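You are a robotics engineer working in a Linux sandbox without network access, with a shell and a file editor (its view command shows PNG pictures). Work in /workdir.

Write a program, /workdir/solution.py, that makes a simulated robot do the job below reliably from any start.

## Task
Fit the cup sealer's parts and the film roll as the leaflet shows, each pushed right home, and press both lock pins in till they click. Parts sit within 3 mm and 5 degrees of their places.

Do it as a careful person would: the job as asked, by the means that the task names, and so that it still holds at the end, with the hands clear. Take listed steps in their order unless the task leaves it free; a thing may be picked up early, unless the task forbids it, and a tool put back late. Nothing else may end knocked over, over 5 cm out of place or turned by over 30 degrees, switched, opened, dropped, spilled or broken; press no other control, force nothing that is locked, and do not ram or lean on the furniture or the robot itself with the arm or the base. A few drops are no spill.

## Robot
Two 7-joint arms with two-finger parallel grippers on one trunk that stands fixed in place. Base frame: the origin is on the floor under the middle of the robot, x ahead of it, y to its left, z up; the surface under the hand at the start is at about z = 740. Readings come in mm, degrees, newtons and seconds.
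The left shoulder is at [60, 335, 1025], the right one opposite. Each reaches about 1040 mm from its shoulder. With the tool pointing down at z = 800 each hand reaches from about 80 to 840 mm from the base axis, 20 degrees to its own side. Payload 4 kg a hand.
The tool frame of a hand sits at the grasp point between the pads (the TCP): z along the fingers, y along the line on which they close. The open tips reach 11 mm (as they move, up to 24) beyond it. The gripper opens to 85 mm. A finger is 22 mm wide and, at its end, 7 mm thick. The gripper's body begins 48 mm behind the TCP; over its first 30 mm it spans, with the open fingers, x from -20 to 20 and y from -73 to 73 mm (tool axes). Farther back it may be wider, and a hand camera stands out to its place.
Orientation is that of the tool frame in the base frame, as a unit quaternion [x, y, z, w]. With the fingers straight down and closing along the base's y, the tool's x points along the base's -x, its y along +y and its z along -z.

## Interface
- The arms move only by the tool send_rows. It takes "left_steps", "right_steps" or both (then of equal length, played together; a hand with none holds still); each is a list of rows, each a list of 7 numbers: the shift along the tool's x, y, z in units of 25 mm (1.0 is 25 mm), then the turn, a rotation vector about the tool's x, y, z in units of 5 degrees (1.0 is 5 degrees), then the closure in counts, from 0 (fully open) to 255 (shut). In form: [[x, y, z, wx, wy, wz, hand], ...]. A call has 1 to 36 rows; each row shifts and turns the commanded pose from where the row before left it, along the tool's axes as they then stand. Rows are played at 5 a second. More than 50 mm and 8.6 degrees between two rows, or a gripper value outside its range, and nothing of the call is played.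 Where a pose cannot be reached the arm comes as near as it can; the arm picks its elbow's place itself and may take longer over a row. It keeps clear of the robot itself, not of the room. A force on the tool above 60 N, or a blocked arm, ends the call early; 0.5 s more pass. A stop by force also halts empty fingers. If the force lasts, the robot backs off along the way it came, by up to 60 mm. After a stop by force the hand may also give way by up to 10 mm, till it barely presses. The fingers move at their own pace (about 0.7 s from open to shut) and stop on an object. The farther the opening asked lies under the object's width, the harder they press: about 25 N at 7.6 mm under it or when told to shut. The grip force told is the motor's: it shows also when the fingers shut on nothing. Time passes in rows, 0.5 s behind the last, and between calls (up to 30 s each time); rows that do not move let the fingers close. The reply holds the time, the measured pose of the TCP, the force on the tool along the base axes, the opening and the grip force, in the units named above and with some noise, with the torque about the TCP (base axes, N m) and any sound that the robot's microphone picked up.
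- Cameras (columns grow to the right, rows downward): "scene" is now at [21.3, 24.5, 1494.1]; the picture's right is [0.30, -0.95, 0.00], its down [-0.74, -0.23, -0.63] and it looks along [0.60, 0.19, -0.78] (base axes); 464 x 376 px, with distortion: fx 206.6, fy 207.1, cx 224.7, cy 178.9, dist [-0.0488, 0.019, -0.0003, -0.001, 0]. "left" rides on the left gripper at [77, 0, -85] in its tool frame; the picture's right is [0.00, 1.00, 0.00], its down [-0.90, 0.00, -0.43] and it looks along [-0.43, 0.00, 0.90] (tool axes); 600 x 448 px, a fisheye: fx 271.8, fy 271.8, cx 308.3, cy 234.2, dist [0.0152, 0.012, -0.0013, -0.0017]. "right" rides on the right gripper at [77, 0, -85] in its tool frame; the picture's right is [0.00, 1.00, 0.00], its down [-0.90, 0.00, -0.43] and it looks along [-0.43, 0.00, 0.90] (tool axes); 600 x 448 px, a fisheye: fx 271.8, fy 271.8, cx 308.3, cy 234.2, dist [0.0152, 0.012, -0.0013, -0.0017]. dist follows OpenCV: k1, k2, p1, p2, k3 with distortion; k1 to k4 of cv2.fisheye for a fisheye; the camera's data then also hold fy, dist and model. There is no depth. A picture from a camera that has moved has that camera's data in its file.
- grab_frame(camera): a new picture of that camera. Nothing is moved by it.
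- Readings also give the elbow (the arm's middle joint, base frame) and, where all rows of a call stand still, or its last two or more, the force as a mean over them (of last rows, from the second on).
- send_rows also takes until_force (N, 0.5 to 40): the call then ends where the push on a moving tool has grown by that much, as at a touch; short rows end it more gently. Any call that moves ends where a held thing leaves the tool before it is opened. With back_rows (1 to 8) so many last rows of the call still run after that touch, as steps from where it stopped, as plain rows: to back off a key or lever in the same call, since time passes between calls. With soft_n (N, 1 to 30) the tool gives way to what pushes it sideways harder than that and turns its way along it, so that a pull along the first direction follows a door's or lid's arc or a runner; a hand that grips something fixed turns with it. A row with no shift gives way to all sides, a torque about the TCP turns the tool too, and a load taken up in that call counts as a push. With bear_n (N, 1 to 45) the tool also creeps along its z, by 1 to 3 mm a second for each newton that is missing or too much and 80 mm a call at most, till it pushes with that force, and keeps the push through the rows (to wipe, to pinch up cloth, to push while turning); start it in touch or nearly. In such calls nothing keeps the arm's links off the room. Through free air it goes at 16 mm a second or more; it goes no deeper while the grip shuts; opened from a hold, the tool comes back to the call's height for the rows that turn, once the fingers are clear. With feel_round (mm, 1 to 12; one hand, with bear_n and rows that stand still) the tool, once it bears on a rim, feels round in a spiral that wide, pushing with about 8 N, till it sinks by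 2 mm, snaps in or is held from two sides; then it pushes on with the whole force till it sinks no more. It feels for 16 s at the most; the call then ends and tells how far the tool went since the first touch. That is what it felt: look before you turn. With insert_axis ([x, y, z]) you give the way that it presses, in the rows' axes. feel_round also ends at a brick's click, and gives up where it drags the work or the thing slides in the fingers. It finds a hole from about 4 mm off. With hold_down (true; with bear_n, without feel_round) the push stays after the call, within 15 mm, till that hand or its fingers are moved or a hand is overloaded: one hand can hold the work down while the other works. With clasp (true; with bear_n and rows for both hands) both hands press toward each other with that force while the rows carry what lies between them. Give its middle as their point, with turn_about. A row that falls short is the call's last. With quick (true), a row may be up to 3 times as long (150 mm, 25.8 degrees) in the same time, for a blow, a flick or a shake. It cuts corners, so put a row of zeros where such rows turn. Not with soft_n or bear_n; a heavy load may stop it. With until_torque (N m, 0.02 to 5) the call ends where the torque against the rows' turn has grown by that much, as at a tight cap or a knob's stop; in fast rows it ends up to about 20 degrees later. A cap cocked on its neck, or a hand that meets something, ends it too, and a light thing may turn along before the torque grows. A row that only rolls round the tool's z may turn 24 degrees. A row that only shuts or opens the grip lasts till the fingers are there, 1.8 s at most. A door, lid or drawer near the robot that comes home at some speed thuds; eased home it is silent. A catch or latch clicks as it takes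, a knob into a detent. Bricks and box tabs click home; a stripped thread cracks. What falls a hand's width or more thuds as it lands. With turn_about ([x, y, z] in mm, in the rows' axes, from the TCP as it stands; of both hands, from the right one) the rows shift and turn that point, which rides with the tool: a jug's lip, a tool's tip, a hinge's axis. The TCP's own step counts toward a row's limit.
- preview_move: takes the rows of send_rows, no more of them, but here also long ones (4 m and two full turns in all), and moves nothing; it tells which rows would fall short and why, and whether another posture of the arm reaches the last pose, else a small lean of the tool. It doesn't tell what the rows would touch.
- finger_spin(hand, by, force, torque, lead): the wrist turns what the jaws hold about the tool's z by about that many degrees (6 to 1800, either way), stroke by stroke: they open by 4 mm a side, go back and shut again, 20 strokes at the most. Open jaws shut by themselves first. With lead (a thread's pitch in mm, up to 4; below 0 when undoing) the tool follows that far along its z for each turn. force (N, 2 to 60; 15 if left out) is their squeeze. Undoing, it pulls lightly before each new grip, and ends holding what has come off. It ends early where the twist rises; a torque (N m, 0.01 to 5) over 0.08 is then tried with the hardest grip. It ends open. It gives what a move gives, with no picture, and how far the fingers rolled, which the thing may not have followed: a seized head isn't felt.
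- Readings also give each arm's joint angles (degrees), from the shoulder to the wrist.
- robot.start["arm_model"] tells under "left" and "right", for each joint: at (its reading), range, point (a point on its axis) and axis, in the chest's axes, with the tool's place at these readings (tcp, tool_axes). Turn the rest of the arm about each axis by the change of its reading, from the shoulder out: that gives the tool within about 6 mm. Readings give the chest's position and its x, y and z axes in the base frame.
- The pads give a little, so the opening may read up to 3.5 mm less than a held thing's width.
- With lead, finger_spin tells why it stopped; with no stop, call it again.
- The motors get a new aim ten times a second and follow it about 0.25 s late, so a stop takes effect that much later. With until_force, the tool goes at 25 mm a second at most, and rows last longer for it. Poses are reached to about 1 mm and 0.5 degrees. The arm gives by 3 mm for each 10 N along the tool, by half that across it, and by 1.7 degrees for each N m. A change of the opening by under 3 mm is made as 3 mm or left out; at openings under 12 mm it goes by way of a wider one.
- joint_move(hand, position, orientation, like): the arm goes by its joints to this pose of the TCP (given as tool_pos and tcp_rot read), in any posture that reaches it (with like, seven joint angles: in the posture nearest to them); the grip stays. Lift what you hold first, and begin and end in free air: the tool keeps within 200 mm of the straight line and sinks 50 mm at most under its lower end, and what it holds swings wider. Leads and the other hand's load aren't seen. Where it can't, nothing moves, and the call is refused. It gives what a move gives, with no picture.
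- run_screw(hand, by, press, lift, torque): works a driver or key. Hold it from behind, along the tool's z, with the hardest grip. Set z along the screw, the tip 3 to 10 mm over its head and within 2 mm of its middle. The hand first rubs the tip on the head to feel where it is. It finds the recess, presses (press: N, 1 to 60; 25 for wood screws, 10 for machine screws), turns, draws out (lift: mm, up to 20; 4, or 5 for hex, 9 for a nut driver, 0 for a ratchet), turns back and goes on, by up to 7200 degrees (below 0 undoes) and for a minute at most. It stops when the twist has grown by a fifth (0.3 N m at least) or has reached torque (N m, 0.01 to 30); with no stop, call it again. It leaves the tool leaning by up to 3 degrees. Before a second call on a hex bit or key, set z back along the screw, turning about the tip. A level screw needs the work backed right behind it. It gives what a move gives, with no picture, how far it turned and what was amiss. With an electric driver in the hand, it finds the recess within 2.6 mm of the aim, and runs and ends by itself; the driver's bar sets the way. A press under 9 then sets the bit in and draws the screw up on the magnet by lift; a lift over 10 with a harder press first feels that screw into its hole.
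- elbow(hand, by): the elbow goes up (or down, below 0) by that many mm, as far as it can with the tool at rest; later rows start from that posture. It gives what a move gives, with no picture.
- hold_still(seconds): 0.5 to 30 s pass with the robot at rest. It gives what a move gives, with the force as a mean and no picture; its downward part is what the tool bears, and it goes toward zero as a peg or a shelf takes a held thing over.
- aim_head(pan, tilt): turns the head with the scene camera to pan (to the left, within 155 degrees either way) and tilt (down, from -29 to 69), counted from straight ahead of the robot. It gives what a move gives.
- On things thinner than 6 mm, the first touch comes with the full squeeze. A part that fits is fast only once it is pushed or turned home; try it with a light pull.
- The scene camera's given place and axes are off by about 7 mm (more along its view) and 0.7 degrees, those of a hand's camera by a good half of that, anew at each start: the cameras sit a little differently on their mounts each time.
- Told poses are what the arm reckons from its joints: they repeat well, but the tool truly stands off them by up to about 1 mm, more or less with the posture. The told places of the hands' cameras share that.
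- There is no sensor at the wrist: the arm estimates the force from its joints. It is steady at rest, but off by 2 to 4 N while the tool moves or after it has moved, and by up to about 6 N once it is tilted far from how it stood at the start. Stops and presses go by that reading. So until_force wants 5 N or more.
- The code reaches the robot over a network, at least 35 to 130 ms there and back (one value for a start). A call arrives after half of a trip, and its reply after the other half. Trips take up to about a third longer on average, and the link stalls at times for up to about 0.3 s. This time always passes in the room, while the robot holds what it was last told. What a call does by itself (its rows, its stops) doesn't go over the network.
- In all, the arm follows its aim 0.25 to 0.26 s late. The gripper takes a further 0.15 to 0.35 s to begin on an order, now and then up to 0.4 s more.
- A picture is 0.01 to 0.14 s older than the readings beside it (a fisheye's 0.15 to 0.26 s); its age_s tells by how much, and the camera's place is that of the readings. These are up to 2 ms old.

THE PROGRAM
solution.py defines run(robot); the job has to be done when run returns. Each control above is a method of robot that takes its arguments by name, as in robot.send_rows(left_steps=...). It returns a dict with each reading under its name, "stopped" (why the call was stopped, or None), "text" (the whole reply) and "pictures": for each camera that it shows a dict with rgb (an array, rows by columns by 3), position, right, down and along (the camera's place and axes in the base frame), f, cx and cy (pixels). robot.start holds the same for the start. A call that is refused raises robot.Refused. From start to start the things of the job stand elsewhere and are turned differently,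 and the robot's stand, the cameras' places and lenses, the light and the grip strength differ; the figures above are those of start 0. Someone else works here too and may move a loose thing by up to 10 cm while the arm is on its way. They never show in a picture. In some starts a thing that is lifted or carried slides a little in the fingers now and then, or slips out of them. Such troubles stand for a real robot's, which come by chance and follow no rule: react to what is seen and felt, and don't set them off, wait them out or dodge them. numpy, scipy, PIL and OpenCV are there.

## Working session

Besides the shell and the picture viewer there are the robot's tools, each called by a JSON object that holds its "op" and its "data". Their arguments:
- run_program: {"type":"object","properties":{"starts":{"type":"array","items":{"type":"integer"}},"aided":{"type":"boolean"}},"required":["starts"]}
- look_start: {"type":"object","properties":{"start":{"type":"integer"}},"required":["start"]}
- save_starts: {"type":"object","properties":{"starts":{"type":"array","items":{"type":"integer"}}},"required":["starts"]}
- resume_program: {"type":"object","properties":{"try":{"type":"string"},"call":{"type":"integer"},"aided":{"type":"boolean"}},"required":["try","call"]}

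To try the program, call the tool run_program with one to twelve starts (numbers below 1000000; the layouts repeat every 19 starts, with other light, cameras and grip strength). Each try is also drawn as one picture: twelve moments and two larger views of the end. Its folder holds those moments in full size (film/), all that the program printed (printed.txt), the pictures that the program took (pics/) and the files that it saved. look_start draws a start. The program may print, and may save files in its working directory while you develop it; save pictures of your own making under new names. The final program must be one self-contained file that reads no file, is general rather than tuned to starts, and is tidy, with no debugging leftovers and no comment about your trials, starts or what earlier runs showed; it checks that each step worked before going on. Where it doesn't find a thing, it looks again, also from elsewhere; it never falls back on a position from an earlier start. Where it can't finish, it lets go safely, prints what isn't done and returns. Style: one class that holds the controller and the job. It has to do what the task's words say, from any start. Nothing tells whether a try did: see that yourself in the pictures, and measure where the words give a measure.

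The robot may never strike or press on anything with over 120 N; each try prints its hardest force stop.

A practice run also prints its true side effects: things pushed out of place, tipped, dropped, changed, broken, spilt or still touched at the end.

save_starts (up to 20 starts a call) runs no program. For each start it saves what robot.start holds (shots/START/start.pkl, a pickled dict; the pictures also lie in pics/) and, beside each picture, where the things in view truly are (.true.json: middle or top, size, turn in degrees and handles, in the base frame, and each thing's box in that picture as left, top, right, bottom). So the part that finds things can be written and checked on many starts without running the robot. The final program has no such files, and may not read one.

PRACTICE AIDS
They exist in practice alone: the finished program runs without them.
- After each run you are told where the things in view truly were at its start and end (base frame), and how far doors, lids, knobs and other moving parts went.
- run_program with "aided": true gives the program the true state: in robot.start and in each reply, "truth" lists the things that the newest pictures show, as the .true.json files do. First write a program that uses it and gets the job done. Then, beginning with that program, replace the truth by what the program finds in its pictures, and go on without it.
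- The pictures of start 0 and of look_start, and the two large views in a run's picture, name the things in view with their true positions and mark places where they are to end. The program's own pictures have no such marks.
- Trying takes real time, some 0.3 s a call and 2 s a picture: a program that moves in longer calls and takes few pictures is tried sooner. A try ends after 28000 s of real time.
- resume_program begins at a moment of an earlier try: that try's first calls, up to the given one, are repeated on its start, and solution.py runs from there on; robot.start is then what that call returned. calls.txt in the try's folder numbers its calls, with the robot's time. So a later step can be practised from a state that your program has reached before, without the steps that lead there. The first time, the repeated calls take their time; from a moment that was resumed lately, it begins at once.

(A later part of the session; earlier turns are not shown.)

```bash
cd /workdir/dev; cat p3_models.py p4_job.py
```

```text
# ---------------------------------------------------------------- the sealer and its parts

# The sealer's frame: on the table under its middle, x to the right as seen from its front, y to its back.
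SPINDLE_X, SPINDLE_Z, SPINDLE_TIP, COLLAR_Y, PIN_Y = 118.0, 240.0, -58.0, 120.0, -40.0
AXLE_X, AXLE_Z, AXLE_TIP, PLATE_Y = 82.0, 156.0, -20.0, 126.0
HOLDER_Y, HOLDER_Z, BASE_Z, RAIL_Z, STOP_Y = -72.0, 138.0, 16.0, 24.0, -14.0
SEALER = [
    box((-110, 110), (-140, 140), (4.7, BASE_Z), RED, 2), box((-110, 110), (-140, 140), (0, 4)),
    box((-150, 150), (PLATE_Y, 140), (141, 280), RED, 2), box((-100.5, 100.5), (PLATE_Y, 140), (BASE_Z, 141), RED, 2),
    box((-51.8, 51.8), (5.7, 124.5), (185.8, 300), RED, 3), box((-43.3, 43.3), (5.3, 5.5), (194.7, 290.7), PALE),
    tube(65.9, (128, HOLDER_Z), 50, PALE, at=(0, HOLDER_Y, 0)), box((-66, 66), (-21, PLATE_Y), (128, HOLDER_Z)),
    box((-65, 65), (-2, PLATE_Y), (BASE_Z, 128)), tube(46, (174, 186), at=(0, 64, 0)),
    tube(13, (-8, 5), axis=1, at=(-10, 0, 240)), box((-14, 14), (65, 108), (300, 315)),
    box((-7, 7), (35, 75), (315, 355)), box((-13, 13), (-8, 48), (335, 398)),
    box((-57, 57), (STOP_Y, -10), (RAIL_Z - 1, RAIL_Z), PALE),
] + [solid for side in (-1, 1) for solid in (
    tube(7.9, (SPINDLE_TIP + 3, COLLAR_Y), 0, ANY, 1, (side * SPINDLE_X, 0, SPINDLE_Z)),
    tube(18, (COLLAR_Y, PLATE_Y), 0, (-1, 0.5, 0.2), 1, (side * SPINDLE_X, 0, SPINDLE_Z)),
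    tube(3.9, (AXLE_TIP + 2.5, PLATE_Y), 0, ANY, 1, (side * AXLE_X, 0, AXLE_Z)),
    box((side * 57.5, side * 61.5), (-132, -2), (RAIL_Z - 1, RAIL_Z), PALE),
    box((side * 50, side * 66), (-58, -21), (128, HOLDER_Z)))]

# A part's frame: under its middle as it stands upright; the pan's handle is at -y, the inner disc has ribs along x.
PARTS = {
    "pan": [box((-56, 56), (-38, 74), (0, 18), DARK, 1.2), box((-19.9, 19.9), (-74, -38), (4, 17), DARK, 1)],
    "ring": [tube(48.5, (0, 10), 45), tube(58, (10, 14), 46, ANY, creases=True), tube(50, (14, 22), 45, ANY, creases=True)],
    "roller": [tube(8.9, (0, 135), 5, ANY, creases=True)],
    "inner disc": [tube(57.8, (0, 5), 8.5, DARK), tube(14, (74.8, 75), 8.5, ANY, creases=True), tube(14, (5, 75), 8.5),
                   tube(36.5, (5, 63), 14), tube(29, (63, 74), 14)],
    "roll": [tube(47.8, (0, 130), 41, ANY), tube(40.8, (129.8, 130.1), 37.8, ANY, creases=True),
             tube(41, (0, 129.8), 37.8, ANY, creases=True)],
    "outer disc": [tube(36.5, (0, 26), 8.5), tube(58, (26, 31), 8.5, BLUE), tube(13, (31, 43), 8.5, BLUE, creases=True)],
    "spool": [tube(40, (0, 4.8), 8.5, YELLOW), tube(22, (4.8, 137), 8.5, YELLOW),
              tube(13, (137, 153), 8.5, YELLOW, creases=True)],
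    "pin": [tube(2.4, (0, 19), 0, ANY), tube(4.2, (19, 30), 0, ANY), tube(8.05, (30, 43.6), 0, ORANGE), tube(6.4, (43.6, 45))],
}

# The leaflet's frame: the middle of its foot, y along the foot, z up along its face.
LEAFLET = [box((0, 2), (-210, 210), (0, 297), ANY), box((2, 25), (-210, 210), (0, 297))]
SHAPES = {**PARTS, "sealer": SEALER, "leaflet": LEAFLET}

# A point of each coloured thing that shows its tint; the roll's is the brown inside of its core.
BADGES = {"sealer": (RED, (0, 64, 300)), "pan": (DARK, (0, 18, 10)), "inner disc": (DARK, (0, 0, 40)),
          "roll": (ORANGE, (0, 0, 125)), "outer disc": (BLUE, (35, 0, 31)), "spool": (YELLOW, (0, 0, 90)),
          "pin": (ORANGE, (0, 0, 38))}


def lying(height, slope=0.0, headings=range(0, 360, 15)):
    """A round part on its side, its foot's middle at that height and its top sloping down."""
    return [turn(Z, a) @ shift(z=height) @ turn(Y, 90 + slope) for a in headings]


# How things stand as a rule, and how they may lie when they have fallen over.
STANDING = {**{kind: [pose()] for kind in PARTS}, "pan": [turn(Z, a) for a in range(0, 360, 8)],
            "sealer": [turn(Z, a) for a in range(0, 360, 10)],
            "leaflet": [turn(Z, a) @ turn(Y, 27) for a in range(-30, 31, 5)]}
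FALLEN = {"pan": [], "ring": [], "outer disc": [], "inner disc": lying(54.7, 19), "pin": lying(8),
          "roller": lying(8.9, 0, range(0, 180, 5)), "roll": lying(47.8), "spool": lying(39.6, 7.7)}

# The leaflet's steps: the part, its place in the sealer's frame, the way out of there, how far it slides on
# what takes it, the ways in by which it may come (offsets from its place, the last straight before it), and
# how far short of its place it may be let go, to be pushed from there.
Step = namedtuple("Step", "name kind home out travel ways shorts")


def on_shaft(name, kind, x, y, z, tip, shorts=(0,)):
    return Step(name, kind, shift(x, y, z) @ turn(X, 90), -Y, y - tip, [[(0, tip - y - 35, 0), (0, tip - y - 7, 0)]], shorts)


STEPS = [
    Step("drip pan", "pan", shift(0, STOP_Y - 74, BASE_Z), -Y, 25,
         [[start, (0, y, 16), (0, y, 1)] for y in (-25, -9) for start in ((0, -140, 35), (-135, y, 35), (135, y, 35))], (0, 25, 50)),
    Step("cup ring", "ring", shift(0, HOLDER_Y, HOLDER_Z - 10), Z, 10, [[(0, -35, 45), (0, 0, 35), (0, 0, 17)]], (0,)),
    on_shaft("left guide roller", "roller", -AXLE_X, PLATE_Y, AXLE_Z, AXLE_TIP, (0, 40)),
    on_shaft("right guide roller", "roller", AXLE_X, PLATE_Y, AXLE_Z, AXLE_TIP, (0, 40)),
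    on_shaft("inner reel disc", "inner disc", -SPINDLE_X, COLLAR_Y, SPINDLE_Z, SPINDLE_TIP, (0, 45, 90)),
    on_shaft("film roll", "roll", -SPINDLE_X, COLLAR_Y - 5, SPINDLE_Z, SPINDLE_TIP, (0, 12, 25)),
    on_shaft("outer reel disc", "outer disc", -SPINDLE_X, COLLAR_Y - 109, SPINDLE_Z, SPINDLE_TIP, (0, 20)),
    on_shaft("take-up spool", "spool", SPINDLE_X, COLLAR_Y, SPINDLE_Z, SPINDLE_TIP, (0, 40)),
] + [Step(name, "pin", shift(x, PIN_Y, SPINDLE_Z - 13.5), Z, 21.5, [[(0, -25, 62), (0, 0, 44), (0, 0, 30)]], (0, 5))
     for name, x in (("left lock pin", -SPINDLE_X), ("right lock pin", SPINDLE_X))]


# Between these distances from its place a part is safely on, and may be let go; on a shaft that is once it is well on.
SAFELY_ON = {"pan": (-8, 70), "ring": (-8, 2), "roll": (-np.inf, 45), "pin": (-np.inf, 10)}


def approaches(step):
    """A step's ways in, each with how far short the part is let go and how little that is liked."""
    for short in step.shorts:
        for way in np.array(step.ways, float):
            yield way + step.out * max(short - step.out @ way[-1], 0), short, 20 * (short > 0) + short / 5


# The tool's pose in a part's frame, the part's width there, the opening to come with, how little it is liked,
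# and its hold (see Load).
Grasp = namedtuple("Grasp", "pose width opening cost hold")


def slack_grip(grasp):
    """The opening with which the fingers let go."""
    return (grasp.width + grasp.opening) / 2


def grasps_at(place, span, width, margin, tilts, deep=24):
    """Grasps along the y of a place, the pads' tips covering a span of its z; tilts maps leans to their costs."""
    pad = np.array([(x, 0, finger_tip(width) - d) for x in np.linspace(-11, 11, 12) for d in np.linspace(0, deep, 13)])
    found = []
    for tilt, cost in tilts.items():
        for flip in (0, 180):
            lean = turn(Y, tilt) @ turn(X, 180) @ turn(Z, flip)
            x, _, z = carry(lean, pad).T
            lift = span[0] - z.min()
            touch, down = z + lift <= span[1], -lean[2, :3]
            found.append(Grasp(place @ shift(-x[touch].mean(), 0, lift) @ lean, width, width + margin, cost,
                               aimed(pad[touch].mean(0), down, cross(Y, down))))
    return found


def rib_pinch(tilts):
    """Grasps on the inner disc's rib, the pads clear of its hub."""
    found = grasps_at(pose(), (46, 70), 4, 16, tilts)
    corners = np.array([(x, 0, finger_tip(4)) for x in (-11, 11)])
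    return [g._replace(pose=shift(16.5 - carry(g.pose, corners)[:, 0].min()) @ g.pose) for g in found]


def sidelong(grasps, wanted):
    """Dislikes the grasps in which the hand's camera looks more nearly along the part than wanted."""
    slants = [angle(carry(grasp.pose, CAMERA_MOUNT[:3, 3]) - grasp.pose[:3, 3], Z) for grasp in grasps]
    return [grasp._replace(cost=grasp.cost + 2 * max(wanted - slant, 0)) for grasp, slant in zip(grasps, slants) if slant > 18]


GRASPS = {
    "pan": grasps_at(shift(y=-58) @ turn(Z, -90), (2.5, 17), 40, 20, {-10: 15, 0: 10, 12: 5, 18: 0, 25: 0, 35: 0, 45: 10})
    + [grasp for side in (-1, 1) for grasp in grasps_at(shift(side * 36, -36.5), (5, 18), 3, 14, {side * 35: 40, side * 50: 45})],
    "ring": grasps_at(shift(y=46.8), (15, 22), 6.4, 17, {0: 0, 12: 10, -12: 10}),
    "roller": sidelong(grasps_at(pose(), (113, 135), 17.7, 18, {10: 5, 20: 0, 30: 0, 40: 0, 65: 10}, 20), 40)
    + grasps_at(pose(), (105, 135), 17.7, 14, {90: 80}, 14),
    "inner disc": rib_pinch({15: 5, 30: 0, 45: 0, 60: 10}),
    "roll": grasps_at(shift(y=41.2), (100, 130), 13.2, 28, {t: abs(t) / 3 for t in (-35, -25, -15, 15, 25, 35)}, 37),
    "outer disc": grasps_at(pose(), (32, 43), 26, 20, {0: 0, 15: 3, 30: 10, 45: 25}),
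    "spool": grasps_at(pose(), (100, 135), 44, 22, {30: 10, 45: 0, 60: 0, 75: 10, 90: 40}, 30),
    "pin": sidelong(grasps_at(pose(), (30, 45), 16, 20, {0: 0, 15: 0, 30: 5, 45: 15}), 55)
    + grasps_at(pose(), (21, 45), 16, 8, {60: 80, 75: 55, 90: 30, 105: 35}, 10),
}
SPINS = {kind: range(0, 360, {"pan": 360, "inner disc": 60}.get(kind, 20)) for kind in PARTS}
FIT_SPINS = {kind: range(0, 360, {"pan": 360, "roller": 10}.get(kind, 15)) for kind in PARTS}


def pushes_at(place, top, opening, tilts):
    """Like grasps, but with the tips, which stay at that opening, set on the face at the top of a place's z."""
    return grasps_at(place, (top, top + 1), opening, 0, {tilt: abs(tilt) / 3 for tilt in tilts})


PUSHES = {
    "pan": pushes_at(shift(z=13) @ turn(Z, 90) @ turn(Y, -90), 74, 0, (50, 60, 70)),
    "ring": pushes_at(pose(), 22, 85, (0, 15)),
    "roller": pushes_at(pose(), 135, 12.6, (15, 25, 35, 45)),
    "inner disc": pushes_at(pose(), 75, 21, (20, 35, 50, 65)),
    "roll": pushes_at(pose(), 130, 78, (0, 20, 35, 50, 65)),
    "outer disc": pushes_at(pose(), 31, 50, (0, 15, 30, 45)),
    "spool": pushes_at(pose(), 137, 31, (0, 15, 30, 45)),
    "pin": pushes_at(pose(), 45, 0, (0, 12, 25)),
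}
HOOKS = pushes_at(pose(), 0, 0, (0, 12))

# The wide open fingers in the tool's frame: their pads show how a hand's camera sits.
OPEN_FINGERS = [solid for side in (-1, 1) for solid in (
    box((-9.15, 10.1), (side * 41.9, side * 50.15), (-28, 8.95), DARK), box((-8, 8), (side * 49, side * 56), (-30, 2)),
    box((-19, 19), (side * 35, side * 75), (-60, -30)))]


def turned_round(kind, T):
    """A part's pose after half a turn on the spot."""
    spots = carry(T, balls_of(PARTS[kind])[:, :3])
    middle = pose((spots.min(0) + spots.max(0)) / 2)
    return middle @ turn(Z, 180) @ inverse(middle) @ T


def lowest(kind, T):
    """The height of a part's lowest point."""
    balls = balls_of(PARTS[kind])
    flat = abs(T[2, 2]) > 0.9
    return min(carry(T, [s.middle + side * s.half[2] * Z for s in PARTS[kind] for side in (-1, 1)])[:, 2]) if flat \
        else min(carry(T, balls[:, :3])[:, 2] - balls[:, 3])


# ---------------------------------------------------------------- the controller and the job

TABLE = ((190, 930), (-620, 640))
ROBOT_BODY = [tube(35, (700, 1600), at=(-70, 0, 0))] + [tube(55, (700, 1090), at=(60, y, 0)) for y in (-335, 335)]
KEEP_OUT = [box((620, 1300), (-700, 700), (1500, 1900)), box((950, 1300), (-1200, 1200), (700, 1900)),
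            box((-700, 1300), (-1200, -850), (700, 1900)), box((-700, 1300), (850, 1200), (700, 1900))]  # shelves and walls
HIGH = 1215.0  # hands at this height clear all that stands on the table
LIFT_OFF = 18.0  # how far the opened fingers draw back along a part's z before they are clear of it
SLIDE_PUSH, PIN_PUSH = 8.0, 26.0  # newtons; a sideways push much over the first shifts the sealer
OVERVIEWS = ((390, 350), (300, 160), (450, 520), (500, 240))
PROBES = [(0, 0, 0)] * 2 + [r * heading(a) for r in (1, 2) for a in range(0, 360, 60 // r)]
Plan = namedtuple("Plan", "cost thing hand grasp spin posture")
Paths = namedtuple("Paths", "poses room cost", defaults=[0])  # of the tool: for each its poses, its room and an extra cost


class SealerAssembly:
    """Finds the sealer and its parts, plans the arms' moves among them, and fits one part after the other."""

    def __init__(self, robot):
        self.robot, self.now = robot, robot.start
        chest = pose(self.now["chest position"], np.transpose(self.now["chest axes"]))
        self.arms = {hand: arm_from(self.now["arm_model"][hand], chest) for hand in HANDS}
        self.closure = dict.fromkeys(HANDS, 0)
        self.parked = {hand: self.joints(hand) for hand in HANDS}
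        self.first_views = {camera: self.view_at(camera, taken) for camera, taken in self.now["pictures"].items()}
        self.mounts = {camera: pose() for camera in HANDS + ("scene",)}  # from the cameras' told poses to their true ones
        self.held = dict.fromkeys(HANDS)  # a thing with its pose in the tool's frame
        self.sealer = None
        self.sealer_state = "known"  # or "doubtful" when it may have been shifted, or "checked" after a new look
        self.sealer_turned = self.clicked = self.regripped = False
        self.unseen = []  # the space in which things may stand that are not found yet
        self.fixtures = []
        self.loose = []
        self.last_seen = np.mean(TABLE, 1)  # where a part was when it left the loose ones or the fingers
        self.first_places = []  # the parts' kinds and poses as they were found
        self.rejected = []  # sightings of parts that a nearer look did not bear out
        self.bumps = {hand: np.zeros((0, 7)) for hand in HANDS}  # postures in which an arm met something unforeseen
        self.fitted = {}  # for a step's name, its part with its pose in the sealer's frame
        self.random = np.random.default_rng(0)

    # ---- readings and plain moves

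    def joints(self, hand):
        return np.array(self.now[hand + "_joint angles"], float)

    def tool(self, hand):
        return pose(self.now[hand + "_tool_pos"], Rotation.from_quat(self.now[hand + "_tcp_rot"]).as_matrix())

    def opening(self, hand):
        return float(np.clip(self.now[hand + "_opening"], 0, 85.4))

    def force(self, hand):
        return np.array(self.now[hand + "_contact_force"], float)

    def call(self, control, **arguments):
        self.now = getattr(self.robot, control)(**arguments)
        self.clicked |= any(sound in str(self.now.get("heard")) for sound in ("snap", "click"))
        for hand, held in self.held.items():
            if held and self.opening(hand) < max(held.width - 5, 0.45 * held.width):
                self.held[hand], self.last_seen = None, self.tool(hand)[:2, 3]
                raise RuntimeError(f"the {held.kind} slipped out of the {hand} hand")
        return self.now["stopped"]

    def play(self, hand, poses, **options):
        """Leads the tool through the poses, a row for each; tells why it was stopped, if it was."""
        chain_of_poses = [self.tool(hand)] + list(poses)
        rows = [[*(untwist(inverse(A) @ B) / (25, 25, 25, 5, 5, 5)).tolist(), self.closure[hand]]
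                for A, B in zip(chain_of_poses, chain_of_poses[1:])]
        for i in range(0, len(rows), 36):
            if self.call("send_rows", **{hand + "_steps": rows[i:i + 36]}, **options):
                return self.now["stopped"]
        return None

    def glide(self, hand, goal, step=18.0, **options):
        return self.play(hand, line(self.tool(hand), goal, step, step / 3), **options)

    def nudge(self, hand, offset, step=10.0, **options):
        return self.glide(hand, pose(offset) @ self.tool(hand), step, **options)

    def settle_at(self, hand, goal):
        """Goes to a pose that should lie in free air, and takes up what the arm falls short of it."""
        stops = 0
        for _ in range(4):
            miss = untwist(inverse(self.tool(hand)) @ goal)
            if np.linalg.norm(miss[:3]) < 0.3 and np.linalg.norm(miss[3:]) < 0.2:
                return
            stops += bool(self.glide(hand, goal, 6, until_force=9))
            if stops > 1:
                raise RuntimeError(f"the {hand} hand met something on its way")

    def set_grip(self, hand, opening):
        self.closure[hand] = int(np.clip(round(255 * (1 - opening / 85.4)), 0, 255))
        self.play(hand, [self.tool(hand)])

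    # ---- what is in the way

    def bodies(self, without=None):
        """All that stands on the table, as solids with their poses."""
        things = [(PARTS[thing.kind], thing.pose) for thing in self.loose if thing is not without]
        return self.fixtures + things + self.machine(without)

    def machine(self, without=None):
        if self.sealer is None:
            return []
        return [(SEALER, self.sealer)] + [(PARTS[part.kind], self.sealer @ part.pose)
                                          for part in self.fitted.values() if part is not without]

    def robot_bodies(self, hand, parked=False):
        """The room, the robot's stand and the other arm with its load; without one, that may count as parked."""
        other = HANDS[hand == "left"]
        held = self.held[other]
        q = self.parked[other] if parked and not held else self.joints(other)
        points, _, T = (a[0] for a in joint_frames(self.arms[other], q))
        limbs = ((points[1], points[3], 60), (points[3], points[5], 55), (points[5], points[6], 55),
                 (points[6], T[:3, 3] + 10 * T[:3, 2], 95))
        arm = [([tube(r, (-35, np.linalg.norm(b - a) + 20))], aimed(a, b - a, unit((3, 8, 1)))) for a, b, r in limbs]
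        load = [(PARTS[held.kind], T @ held.pose)] if held else []
        return arm + load + [(ROBOT_BODY, pose())] + [([solid], pose()) for solid in KEEP_OUT]

    def arm_room(self, hand, q, parked=False):
        """The room that postures leave between the arm's links, the things, the table and the robot itself."""
        points, _, T = joint_frames(self.arms[hand], q)
        links, wrist = link_balls(points), carry_balls(T, WRIST_BALLS)
        room = np.minimum(clearance(links, self.bodies() + self.unseen), (links[..., 2] - links[..., 3]).min(1) - TABLE_Z - 15)
        outer = np.concatenate([links[:, 10:], wrist], 1)
        robot = self.robot_bodies(hand, parked)
        room = np.minimum(room, clearance(np.concatenate([links[:, 3:10], outer], 1), robot, 50) - 10)
        upper, outer = links[:, :5, None], outer[:, None, 6:]
        own = np.linalg.norm(upper[..., :3] - outer[..., :3], axis=-1) - upper[..., 3] - outer[..., 3]
        bumped = 3 * np.abs(q[:, None] - self.bumps[hand]).max(2).min(1, initial=90) - 20
        return np.min([room, own.min((1, 2)) - 10, bumped], 0)

    def tool_room(self, balls, poses, bodies, floor=TABLE_Z + 10):
        if not len(poses):
            return np.zeros(poses.shape[:-2])
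        balls = carry_balls(poses.reshape(-1, 4, 4), balls)
        room = np.minimum(clearance(balls, bodies), (balls[..., 2] - balls[..., 3]).min(1) - floor)
        return room.reshape(poses.shape[:-2])

    def balls(self, hand):
        """A hand and what it holds, in the tool's frame."""
        balls, held = hand_balls(self.opening(hand)), self.held[hand]
        return np.vstack([balls, carry_balls(held.pose[None], balls_of(PARTS[held.kind]))[0]]) if held else balls

    def room(self, hand, q):
        """The room that postures leave round the arm, the hand and what it holds."""
        T = joint_frames(self.arms[hand], q)[2]
        room = self.tool_room(self.balls(hand), T, self.bodies() + self.unseen + self.robot_bodies(hand), TABLE_Z)
        return np.minimum(room, self.arm_room(hand, q))

    # ---- planning the arms' moves

    def postures_for(self, hand, paths):
        """For paths of the tool (n, m, 4, 4): the best posture to begin each in, and its cost (inf for none)."""
        arm = self.arms[hand]
        best, costs = np.zeros((len(paths), 7)), np.full(len(paths), np.inf)
        if not len(paths):
            return best, costs
        index, first = postures(arm, paths[:, 0])
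        q, room, spare = first, np.full(len(first), 40.0), np.full(len(first), 15.0)
        for k in range(paths.shape[1]):
            if not len(q):
                return best, costs
            q, miss = follow(arm, q, paths[index, k])
            room, spare = np.minimum(room, self.arm_room(hand, q, True)), np.minimum(spare, slack(arm, q))
            keep = (miss < 3) & (room > 10) & (spare > 0) & (np.abs(q[:, 3]) > 20) & (np.abs(q - first).max(1) < 70)
            index, first, q, room, spare = (a[keep] for a in (index, first, q, room, spare))
        cost = (np.abs(first - self.joints(hand)) @ (0.08, 0.08, 0.07, 0.05, 0.05, 0.05, 0.06) + 0.8 * (40 - room)
                + (15 - spare) + 0.04 * (1450 - joint_frames(arm, q)[0][:, 3, 2]))
        for i in np.argsort(-cost):
            best[index[i]], costs[index[i]] = first[i], cost[i]
        return best, costs

    def route(self, hand, goal, margin):
        """Postures by which the arm gets to a posture, straight from one to the next; None if none are found."""
        arm, ends = self.arms[hand], np.array([self.joints(hand), goal])
        end_room = self.room(hand, ends)

        def free(q):
            """Less than the margin will do only near an end that has less."""
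            away = np.abs(q[:, None] - ends).max(2)
            need = np.maximum(end_room, np.minimum(end_room, 0) * np.maximum(1 - away / 8, 0)) - 2 + 0.7 * away
            return self.room(hand, q) >= np.minimum(need.min(1), margin)

        def clear(a, b):
            """Which straight legs are free, tried at ever finer spacing."""
            good, length = np.ones(len(a), bool), np.abs(b - a).max(1)
            for parts in 2 ** np.arange(1, 9):
                i = np.flatnonzero(good & (length > parts))
                if len(i):
                    q = a[i, None] + (np.arange(1, parts, 2) / parts)[:, None] * (b - a)[i, None]
                    good[i] = free(q.reshape(-1, 7)).reshape(len(i), -1).all(1)
            return good

        def apart(a, b):
            return np.linalg.norm((a[:, None] - b) * (1, 1, 0.8, 0.8, 0.6, 0.6, 0.4), axis=2)

        ways, tried = [[[end]] for end in ends], set()
        for _ in range(10):
            tips = [np.array([way[-1] for way in tree]) for tree in ways]
            spent = [np.array([sum(apart(a[None], b[None])[0, 0] + 10 for a, b in zip(way, way[1:])) for way in tree])
                     for tree in ways]
            total = spent[0][:, None] + spent[1] + 1.5 * apart(*tips)
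            pairs = [p for p in zip(*np.unravel_index(np.argsort(total, None), total.shape)) if p not in tried][:150]
            tried.update(pairs)
            for few in (np.array(pairs[k:k + 25]) for k in range(0, len(pairs), 25)):
                for i, j in few[clear(tips[0][few[:, 0]], tips[1][few[:, 1]])][:1]:
                    return (ways[0][i] + ways[1][j][::-1])[1:]
            for tree, own, far in zip(ways, tips, tips[::-1]):
                parents = self.random.integers(len(own), size=48)
                q = own[parents]
                offsets = self.random.normal(0, 45, (24, 3)) + (-10, 0, 70)
                goals = np.array([pose(offset) for offset in offsets]) @ joint_frames(arm, q[:24])[2]
                toward = far[self.random.integers(len(far), size=24)] - q[24:]
                q = np.vstack([follow(arm, q[:24], goals, 3)[0],
                               q[24:] + toward * self.random.random((24, 7)) * 0.6 + self.random.normal(0, 10, (24, 7))])
                keep = np.flatnonzero((slack(arm, q) > -4) & (np.abs(q[:, 3]) > 15) & (self.room(hand, q) > margin + 5))
                tree += [tree[parents[i]] + [q[i]] for i in keep[clear(own[parents[keep]], q[keep])]]
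        return None

    def travel(self, hand, goal):
        """Takes the arm to a posture round all that is in the way; tells whether it got there."""
        for _ in range(3):
            way = self.route(hand, goal, 20) or self.route(hand, goal, 10)
            if way is None:
                return False
            if all(self.swing(hand, q) for q in way):
                return True
        return False

    def swing(self, hand, goal, leg=45.0):
        """Goes straight to a posture in legs of some degrees, and in shorter ones where the robot refuses those."""
        start = self.joints(hand)
        length = np.abs(goal - start).max()
        for q in np.linspace(start, goal, int(length / leg) + 2)[1:]:
            T = joint_frames(self.arms[hand], q)[2][0]
            try:
                self.call("joint_move", hand=hand, position=T[:3, 3].tolist(), like=q.tolist(),
                          orientation=Rotation.from_matrix(T[:3, :3]).as_quat().tolist())
            except self.robot.Refused:
                if min(leg, length) < 8 or not self.swing(hand, q, min(leg, length) / 2):
                    return False
            ahead = q - self.joints(hand)
            if self.now["stopped"]:
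                self.bumps[hand] = np.vstack([self.bumps[hand], q - ahead * max(1 - 14 / (np.abs(ahead).max() + 1e-6), 0)])
            if self.now["stopped"] or np.abs(ahead).max() > 15:
                return False
        return True

    def reach_any(self, hand, goals, costs=0.0):
        """Takes the tool to the best of the poses that it can get to."""
        goals = np.array(goals)
        bodies = self.bodies() + self.unseen + self.robot_bodies(hand)
        free = self.tool_room(hand_balls(self.opening(hand)), goals, bodies) > 25
        q, cost = self.postures_for(hand, goals[free][:, None])
        cost = cost + np.broadcast_to(costs, len(goals))[free]
        return any(np.isfinite(cost[i]) and self.travel(hand, q[i]) for i in np.argsort(cost)[:3])

    def park(self, hand):
        """Takes a hand up and out to its side."""
        side = 1 if hand == "left" else -1
        if side * self.tool(hand)[1, 3] < 480 or self.tool(hand)[2, 3] < HIGH - 20:
            goals = [aimed((x, side * y, HIGH), -Z, heading(a)) for x, y in ((330, 560), (420, 520)) for a in range(0, 360, 45)]
            if not self.reach_any(hand, goals):
                raise RuntimeError(f"the {hand} hand finds no way out to the side")
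        self.parked[hand] = self.joints(hand)

    # ---- looking

    def picture(self, camera):
        self.call("hold_still", seconds=0.5)
        return self.view_at(camera, self.robot.grab_frame(camera=camera)["pictures"][camera])

    def view_at(self, camera, taken):
        balls = []
        for hand in HANDS:
            near = np.vstack([finger_balls(self.opening(hand)), PALM_BALLS]) + (0, 0, 0, 2)
            balls.append(carry_balls(self.tool(hand)[None], near if hand == camera else np.vstack([near, WRIST_BALLS]))[0])
            balls.append(link_balls(joint_frames(self.arms[hand], self.joints(hand))[0])[0, :16 if hand == camera else 20])
        return view_of(camera, taken, np.vstack(balls), self.tool(camera)[:3, 3] if camera in HANDS else None)

    def eye(self, view):
        return view.pose @ self.mounts[view.camera]

    def view_of_point(self, hand, target, offsets, costs, rolls):
        """A picture of a point, with the camera at one of some offsets from it; None if the hand gets to none."""
        goals = [aimed(target + offset, -offset, cross(offset, Z)) @ turn(Z, roll) @ turn(X, -12) @ inverse(CAMERA_MOUNT)
                 for offset in offsets for roll in rolls]
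        return self.picture(hand) if goals and self.reach_any(hand, goals, np.repeat(costs, len(rolls))) else None

    def view_from(self, hand, target, way, distance, rolls=range(0, 360, 45)):
        """A picture of a point from about that way and distance, or None."""
        across = unit(cross(way, Z))
        offsets = [distance * unit(unit(way) + lean) for lean in (0, 0.25 * Z, 0.25 * across, -0.25 * across, 0.6 * Z)]
        return self.view_of_point(hand, target, offsets, (0, 15, 20, 20, 35), rolls)
```

```bash
cd /workdir/dev; cat p5_find.py
```

```text
    def overview(self, spot):
        """A picture of the table by each hand, from high above a spot on its side."""
        views = []
        for hand, side in zip(HANDS, (1, -1)):
            goals = [aimed((spot[0] - back, side * spot[1], HIGH), heading(0, rise), -X) for back in (0, 60) for rise in (-80, -90)]
            if self.reach_any(hand, goals, (0, 15, 20, 30)):
                views.append(self.picture(hand))
            self.park(hand)
        return views

    # ---- finding things

    def survey(self):
        """Finds the sealer, the leaflet and the parts, and measures how the hands' cameras sit."""
        views, spots = [self.first_views[hand] for hand in HANDS], list(OVERVIEWS)
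        self.unseen = [([box(*TABLE, (TABLE_Z, HIGH - 70))], pose())]
        for hand in HANDS:
            self.nudge(hand, Z * max(HIGH - self.tool(hand)[2, 3], 0), 20)
        while spots and not self.fixtures:
            views += self.overview(spots.pop(0))
            if self.sealer is None:
                self.find_sealer(views)
            if self.sealer is not None:
                self.fixtures = [(LEAFLET, found.pose) for found in self.find("leaflet", views, STANDING["leaflet"], 10)[:1]]
        if self.sealer is None:
            raise RuntimeError("the sealer is not to be seen")
        self.unseen = [([box(*TABLE, (TABLE_Z, TABLE_Z + 155))], pose())]
        self.sealer, self.mounts, _ = self.fit_mounts(views + self.circle_sealer(), self.sealer)
        self.unseen = []
        self.find_parts(views)
        self.look_for_missing(views[-2:], spots)
        self.first_places = [(thing.kind, thing.pose) for thing in self.loose]

    def look_again(self):
        """Seeks missing parts, first from nearby round the place where one was last, then all over the table."""
        spot = np.append(np.clip(self.last_seen[:2], *np.transpose(TABLE)), TABLE_Z)
        hand, side = ("left", 1) if spot[1] > 0 else ("right", -1)
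        self.park(HANDS[hand == "left"])
        views = [self.view_from(hand, spot, heading(side * azimuth, 70), 360) for azimuth in (-130, 180, 90)]
        views = [view for view in views if view]
        if views:
            self.find_parts(views, np.clip(spot[:2, None] + (-170, 170), *np.transpose(TABLE)[..., None]))
        self.look_for_missing(views[-2:], OVERVIEWS)

    def look_for_missing(self, views, spots):
        """As long as parts are missing, seeks them in the pictures together with new ones from spot after spot."""
        new = []
        for spot in spots:
            if self.missing():
                new = new[-2:] + self.overview(spot)
                self.find_parts(views + new)

    def sealer_guesses(self, views):
        poses = scan(views, [self.eye(view) for view in views], SEALER, BADGES["sealer"], STANDING["sealer"],
                     grid((280, 850), (-400, 400), TABLE_Z, 12), 12)
        return distinct(poses, 3, 25, 40)

    def find_sealer(self, views):
        fits = [self.fit_mounts(views, T) for T in self.sealer_guesses(views + [self.first_views["scene"]])]
        if fits and max(fit[2] for fit in fits) > 0.45:
            self.sealer, self.mounts, _ = max(fits, key=lambda fit: fit[2])

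    def fit_sealer(self, views, guess, sigma, reaches, load=()):
        sights = [Sight(v, SEALER, lambda x, v=v: (self.eye(v), guess @ twist(x)), self.machine()[1:] + list(load)) for v in views]
        return fit_outlines(sights, sigma, reaches)

    def find_sealer_again(self):
        for hand in HANDS:
            self.park(hand)
        views = self.overview(OVERVIEWS[1]) + self.overview(OVERVIEWS[0])
        fits = [(self.fit_sealer(views, T, (12, 12, 0.01, 0.01, 0.01, 5), (14, 12, 8, 5, 3, 2)), T)
                for T in [self.sealer] + self.sealer_guesses(views)]
        fit, guess = max(fits, key=lambda one: agreement(one[0]))
        if agreement(fit) < 0.4:
            raise RuntimeError("the sealer is not to be seen")
        self.sealer, self.sealer_state = guess @ twist(fit.x), "checked"

    def circle_sealer(self):
        """Near pictures of the sealer by each hand, from several sides and with the camera turned various ways."""
        views, middle = [], carry(self.sealer, (0, -10, 170))
        front = np.clip(np.degrees(np.arctan2(-self.sealer[1, 1], -self.sealer[0, 1])) % 360, 120, 240)
        for hand, side in zip(HANDS, (1, -1)):
            for azimuth, rise, distance, rolls in ((front - 30 * side, 65, 330, range(0, 360, 45)), (front, 45, 300, (90, 270)),
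                                                   (front - 60 * side, 30, 280, (0, 180))):
                views.append(self.view_from(hand, middle, heading(azimuth, rise), distance, rolls))
            self.park(hand)
        return [view for view in views if view]

    def fit_mounts(self, views, sealer):
        """The sealer's pose and the cameras' mounts that fit pictures taken with open fingers, and how well."""
        def mount(x, camera):
            return twist(x[6:12] if camera == "left" else x[12:18])

        sights = [Sight(v, SEALER, lambda x, v=v: (v.pose @ mount(x, v.camera), sealer @ twist(x[:6])), ()) for v in views]
        sigma = [12, 12, 2, 0.03, 0.03, 5] + 2 * [4, 4, 4, 0.5, 0.5, 0.5]
        fit = fit_outlines(sights, sigma, (14, 12, 8, 5, 3))
        sights += [Sight(v._replace(balls=v.balls[:0]), OPEN_FINGERS,
                         lambda x, v=v: (CAMERA_MOUNT @ mount(x, v.camera), pose()), ()) for v in views]
        fit = fit_outlines(sights, sigma, (8, 5, 3, 2, 2), fit.x)
        mounts = {**self.mounts, **{hand: mount(fit.x, hand) for hand in HANDS}}
        return sealer @ twist(fit.x[:6]), mounts, agreement(fit, slice(len(views)))

    def missing(self):
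        """The kinds of the parts whose whereabouts are not known, once for each part."""
        kinds = [step.kind for step in STEPS]
        for thing in self.loose + list(self.fitted.values()) + [held for held in self.held.values() if held]:
            kinds.remove(thing.kind)
        return kinds

    def find_parts(self, views, area=TABLE):
        """Adds the missing parts that the pictures show to the loose ones; the plainest are sought first."""
        for kind in ("spool", "outer disc", "pan", "inner disc", "pin", "roll", "ring", "roller"):
            found, step = [], 3 if kind in ("pin", "roller") else 4
            for attitudes in (STANDING[kind], FALLEN[kind]):
                if attitudes and sum(thing.clear > 0.6 for thing in found) < self.missing().count(kind):
                    found += self.find(kind, views, attitudes, step, area)
            for thing in sorted(found, key=lambda thing: -thing.clear):
                if kind in self.missing() and not self.overlaps(thing):
                    self.loose.append(thing)

    def overlaps(self, thing):
        twin = any(np.linalg.norm((other.pose - thing.pose)[:3, 3]) < 25 for other in self.loose)
        return twin or self.tool_room(balls_of(SHAPES[thing.kind]), thing.pose[None], self.bodies(), 0)[0] < -5

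    def find(self, kind, views, attitudes, step, area=TABLE):
        """The things of a kind that the pictures show in one of the attitudes, the clearest first."""
        places = grid(*area, TABLE_Z + 3, step)
        places = places[clearance(np.insert(places + 8 * Z, 3, 0, 1)[:, None], self.bodies()) > 0]
        eyes = [self.eye(view) for view in views]
        poses = scan(views, eyes, SHAPES[kind], BADGES.get(kind), attitudes, places, step)[:60]
        poses = [with_handle(views, eyes, T) for T in poses] if kind == "pan" else poses
        found = []
        for T in distinct([T for T in poses if not self.overlaps(SimpleNamespace(kind=kind, pose=T))], 6, 14, 45):
            thing = SimpleNamespace(kind=kind, pose=T)
            thing.pose, fit = self.refine(thing, SHAPES[kind], views, (6, 4, 3, 2))
            thing.clear = agreement(fit) - 0.12 * sum(old.kind == kind and np.linalg.norm((old.pose - thing.pose)[:3, 3]) < 12
                                                      for old in self.rejected)
            if thing.clear > (0.3 if kind == "pin" else 0.4 if kind in BADGES else 0.5):
                found.append(thing)
        found.sort(key=lambda thing: -thing.clear)
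        return [a for i, a in enumerate(found) if all(np.linalg.norm(a.pose[:3, 3] - b.pose[:3, 3]) > 12 for b in found[:i])]

    def refine(self, thing, solids, views, reaches, drop=0.0, height_sigma=2.5, tilt_sigma=0.4):
        """Fits a thing that rests on the table, lowered by drop, to the pictures; gives its pose and the fit."""
        def place(x):
            return pose(thing.pose[:3, 3] - drop * Z) @ twist(x) @ pose(axes=thing.pose[:3, :3])

        others = self.bodies(thing)
        sights = [Sight(v, solids, lambda x, v=v: (self.eye(v), place(x)), others) for v in views]
        turns = thing.kind == "pan" or thing.pose[2, 2] < 0.95
        fit = fit_outlines(sights, (8, 8, height_sigma, tilt_sigma, tilt_sigma, 6 if turns else 0.01), reaches)
        T = place(fit.x)
        if thing.kind == "inner disc" and not turns:
            T = T @ turn(Z, rib_turn(views, [self.eye(view) for view in views], T))
        return T, fit
```

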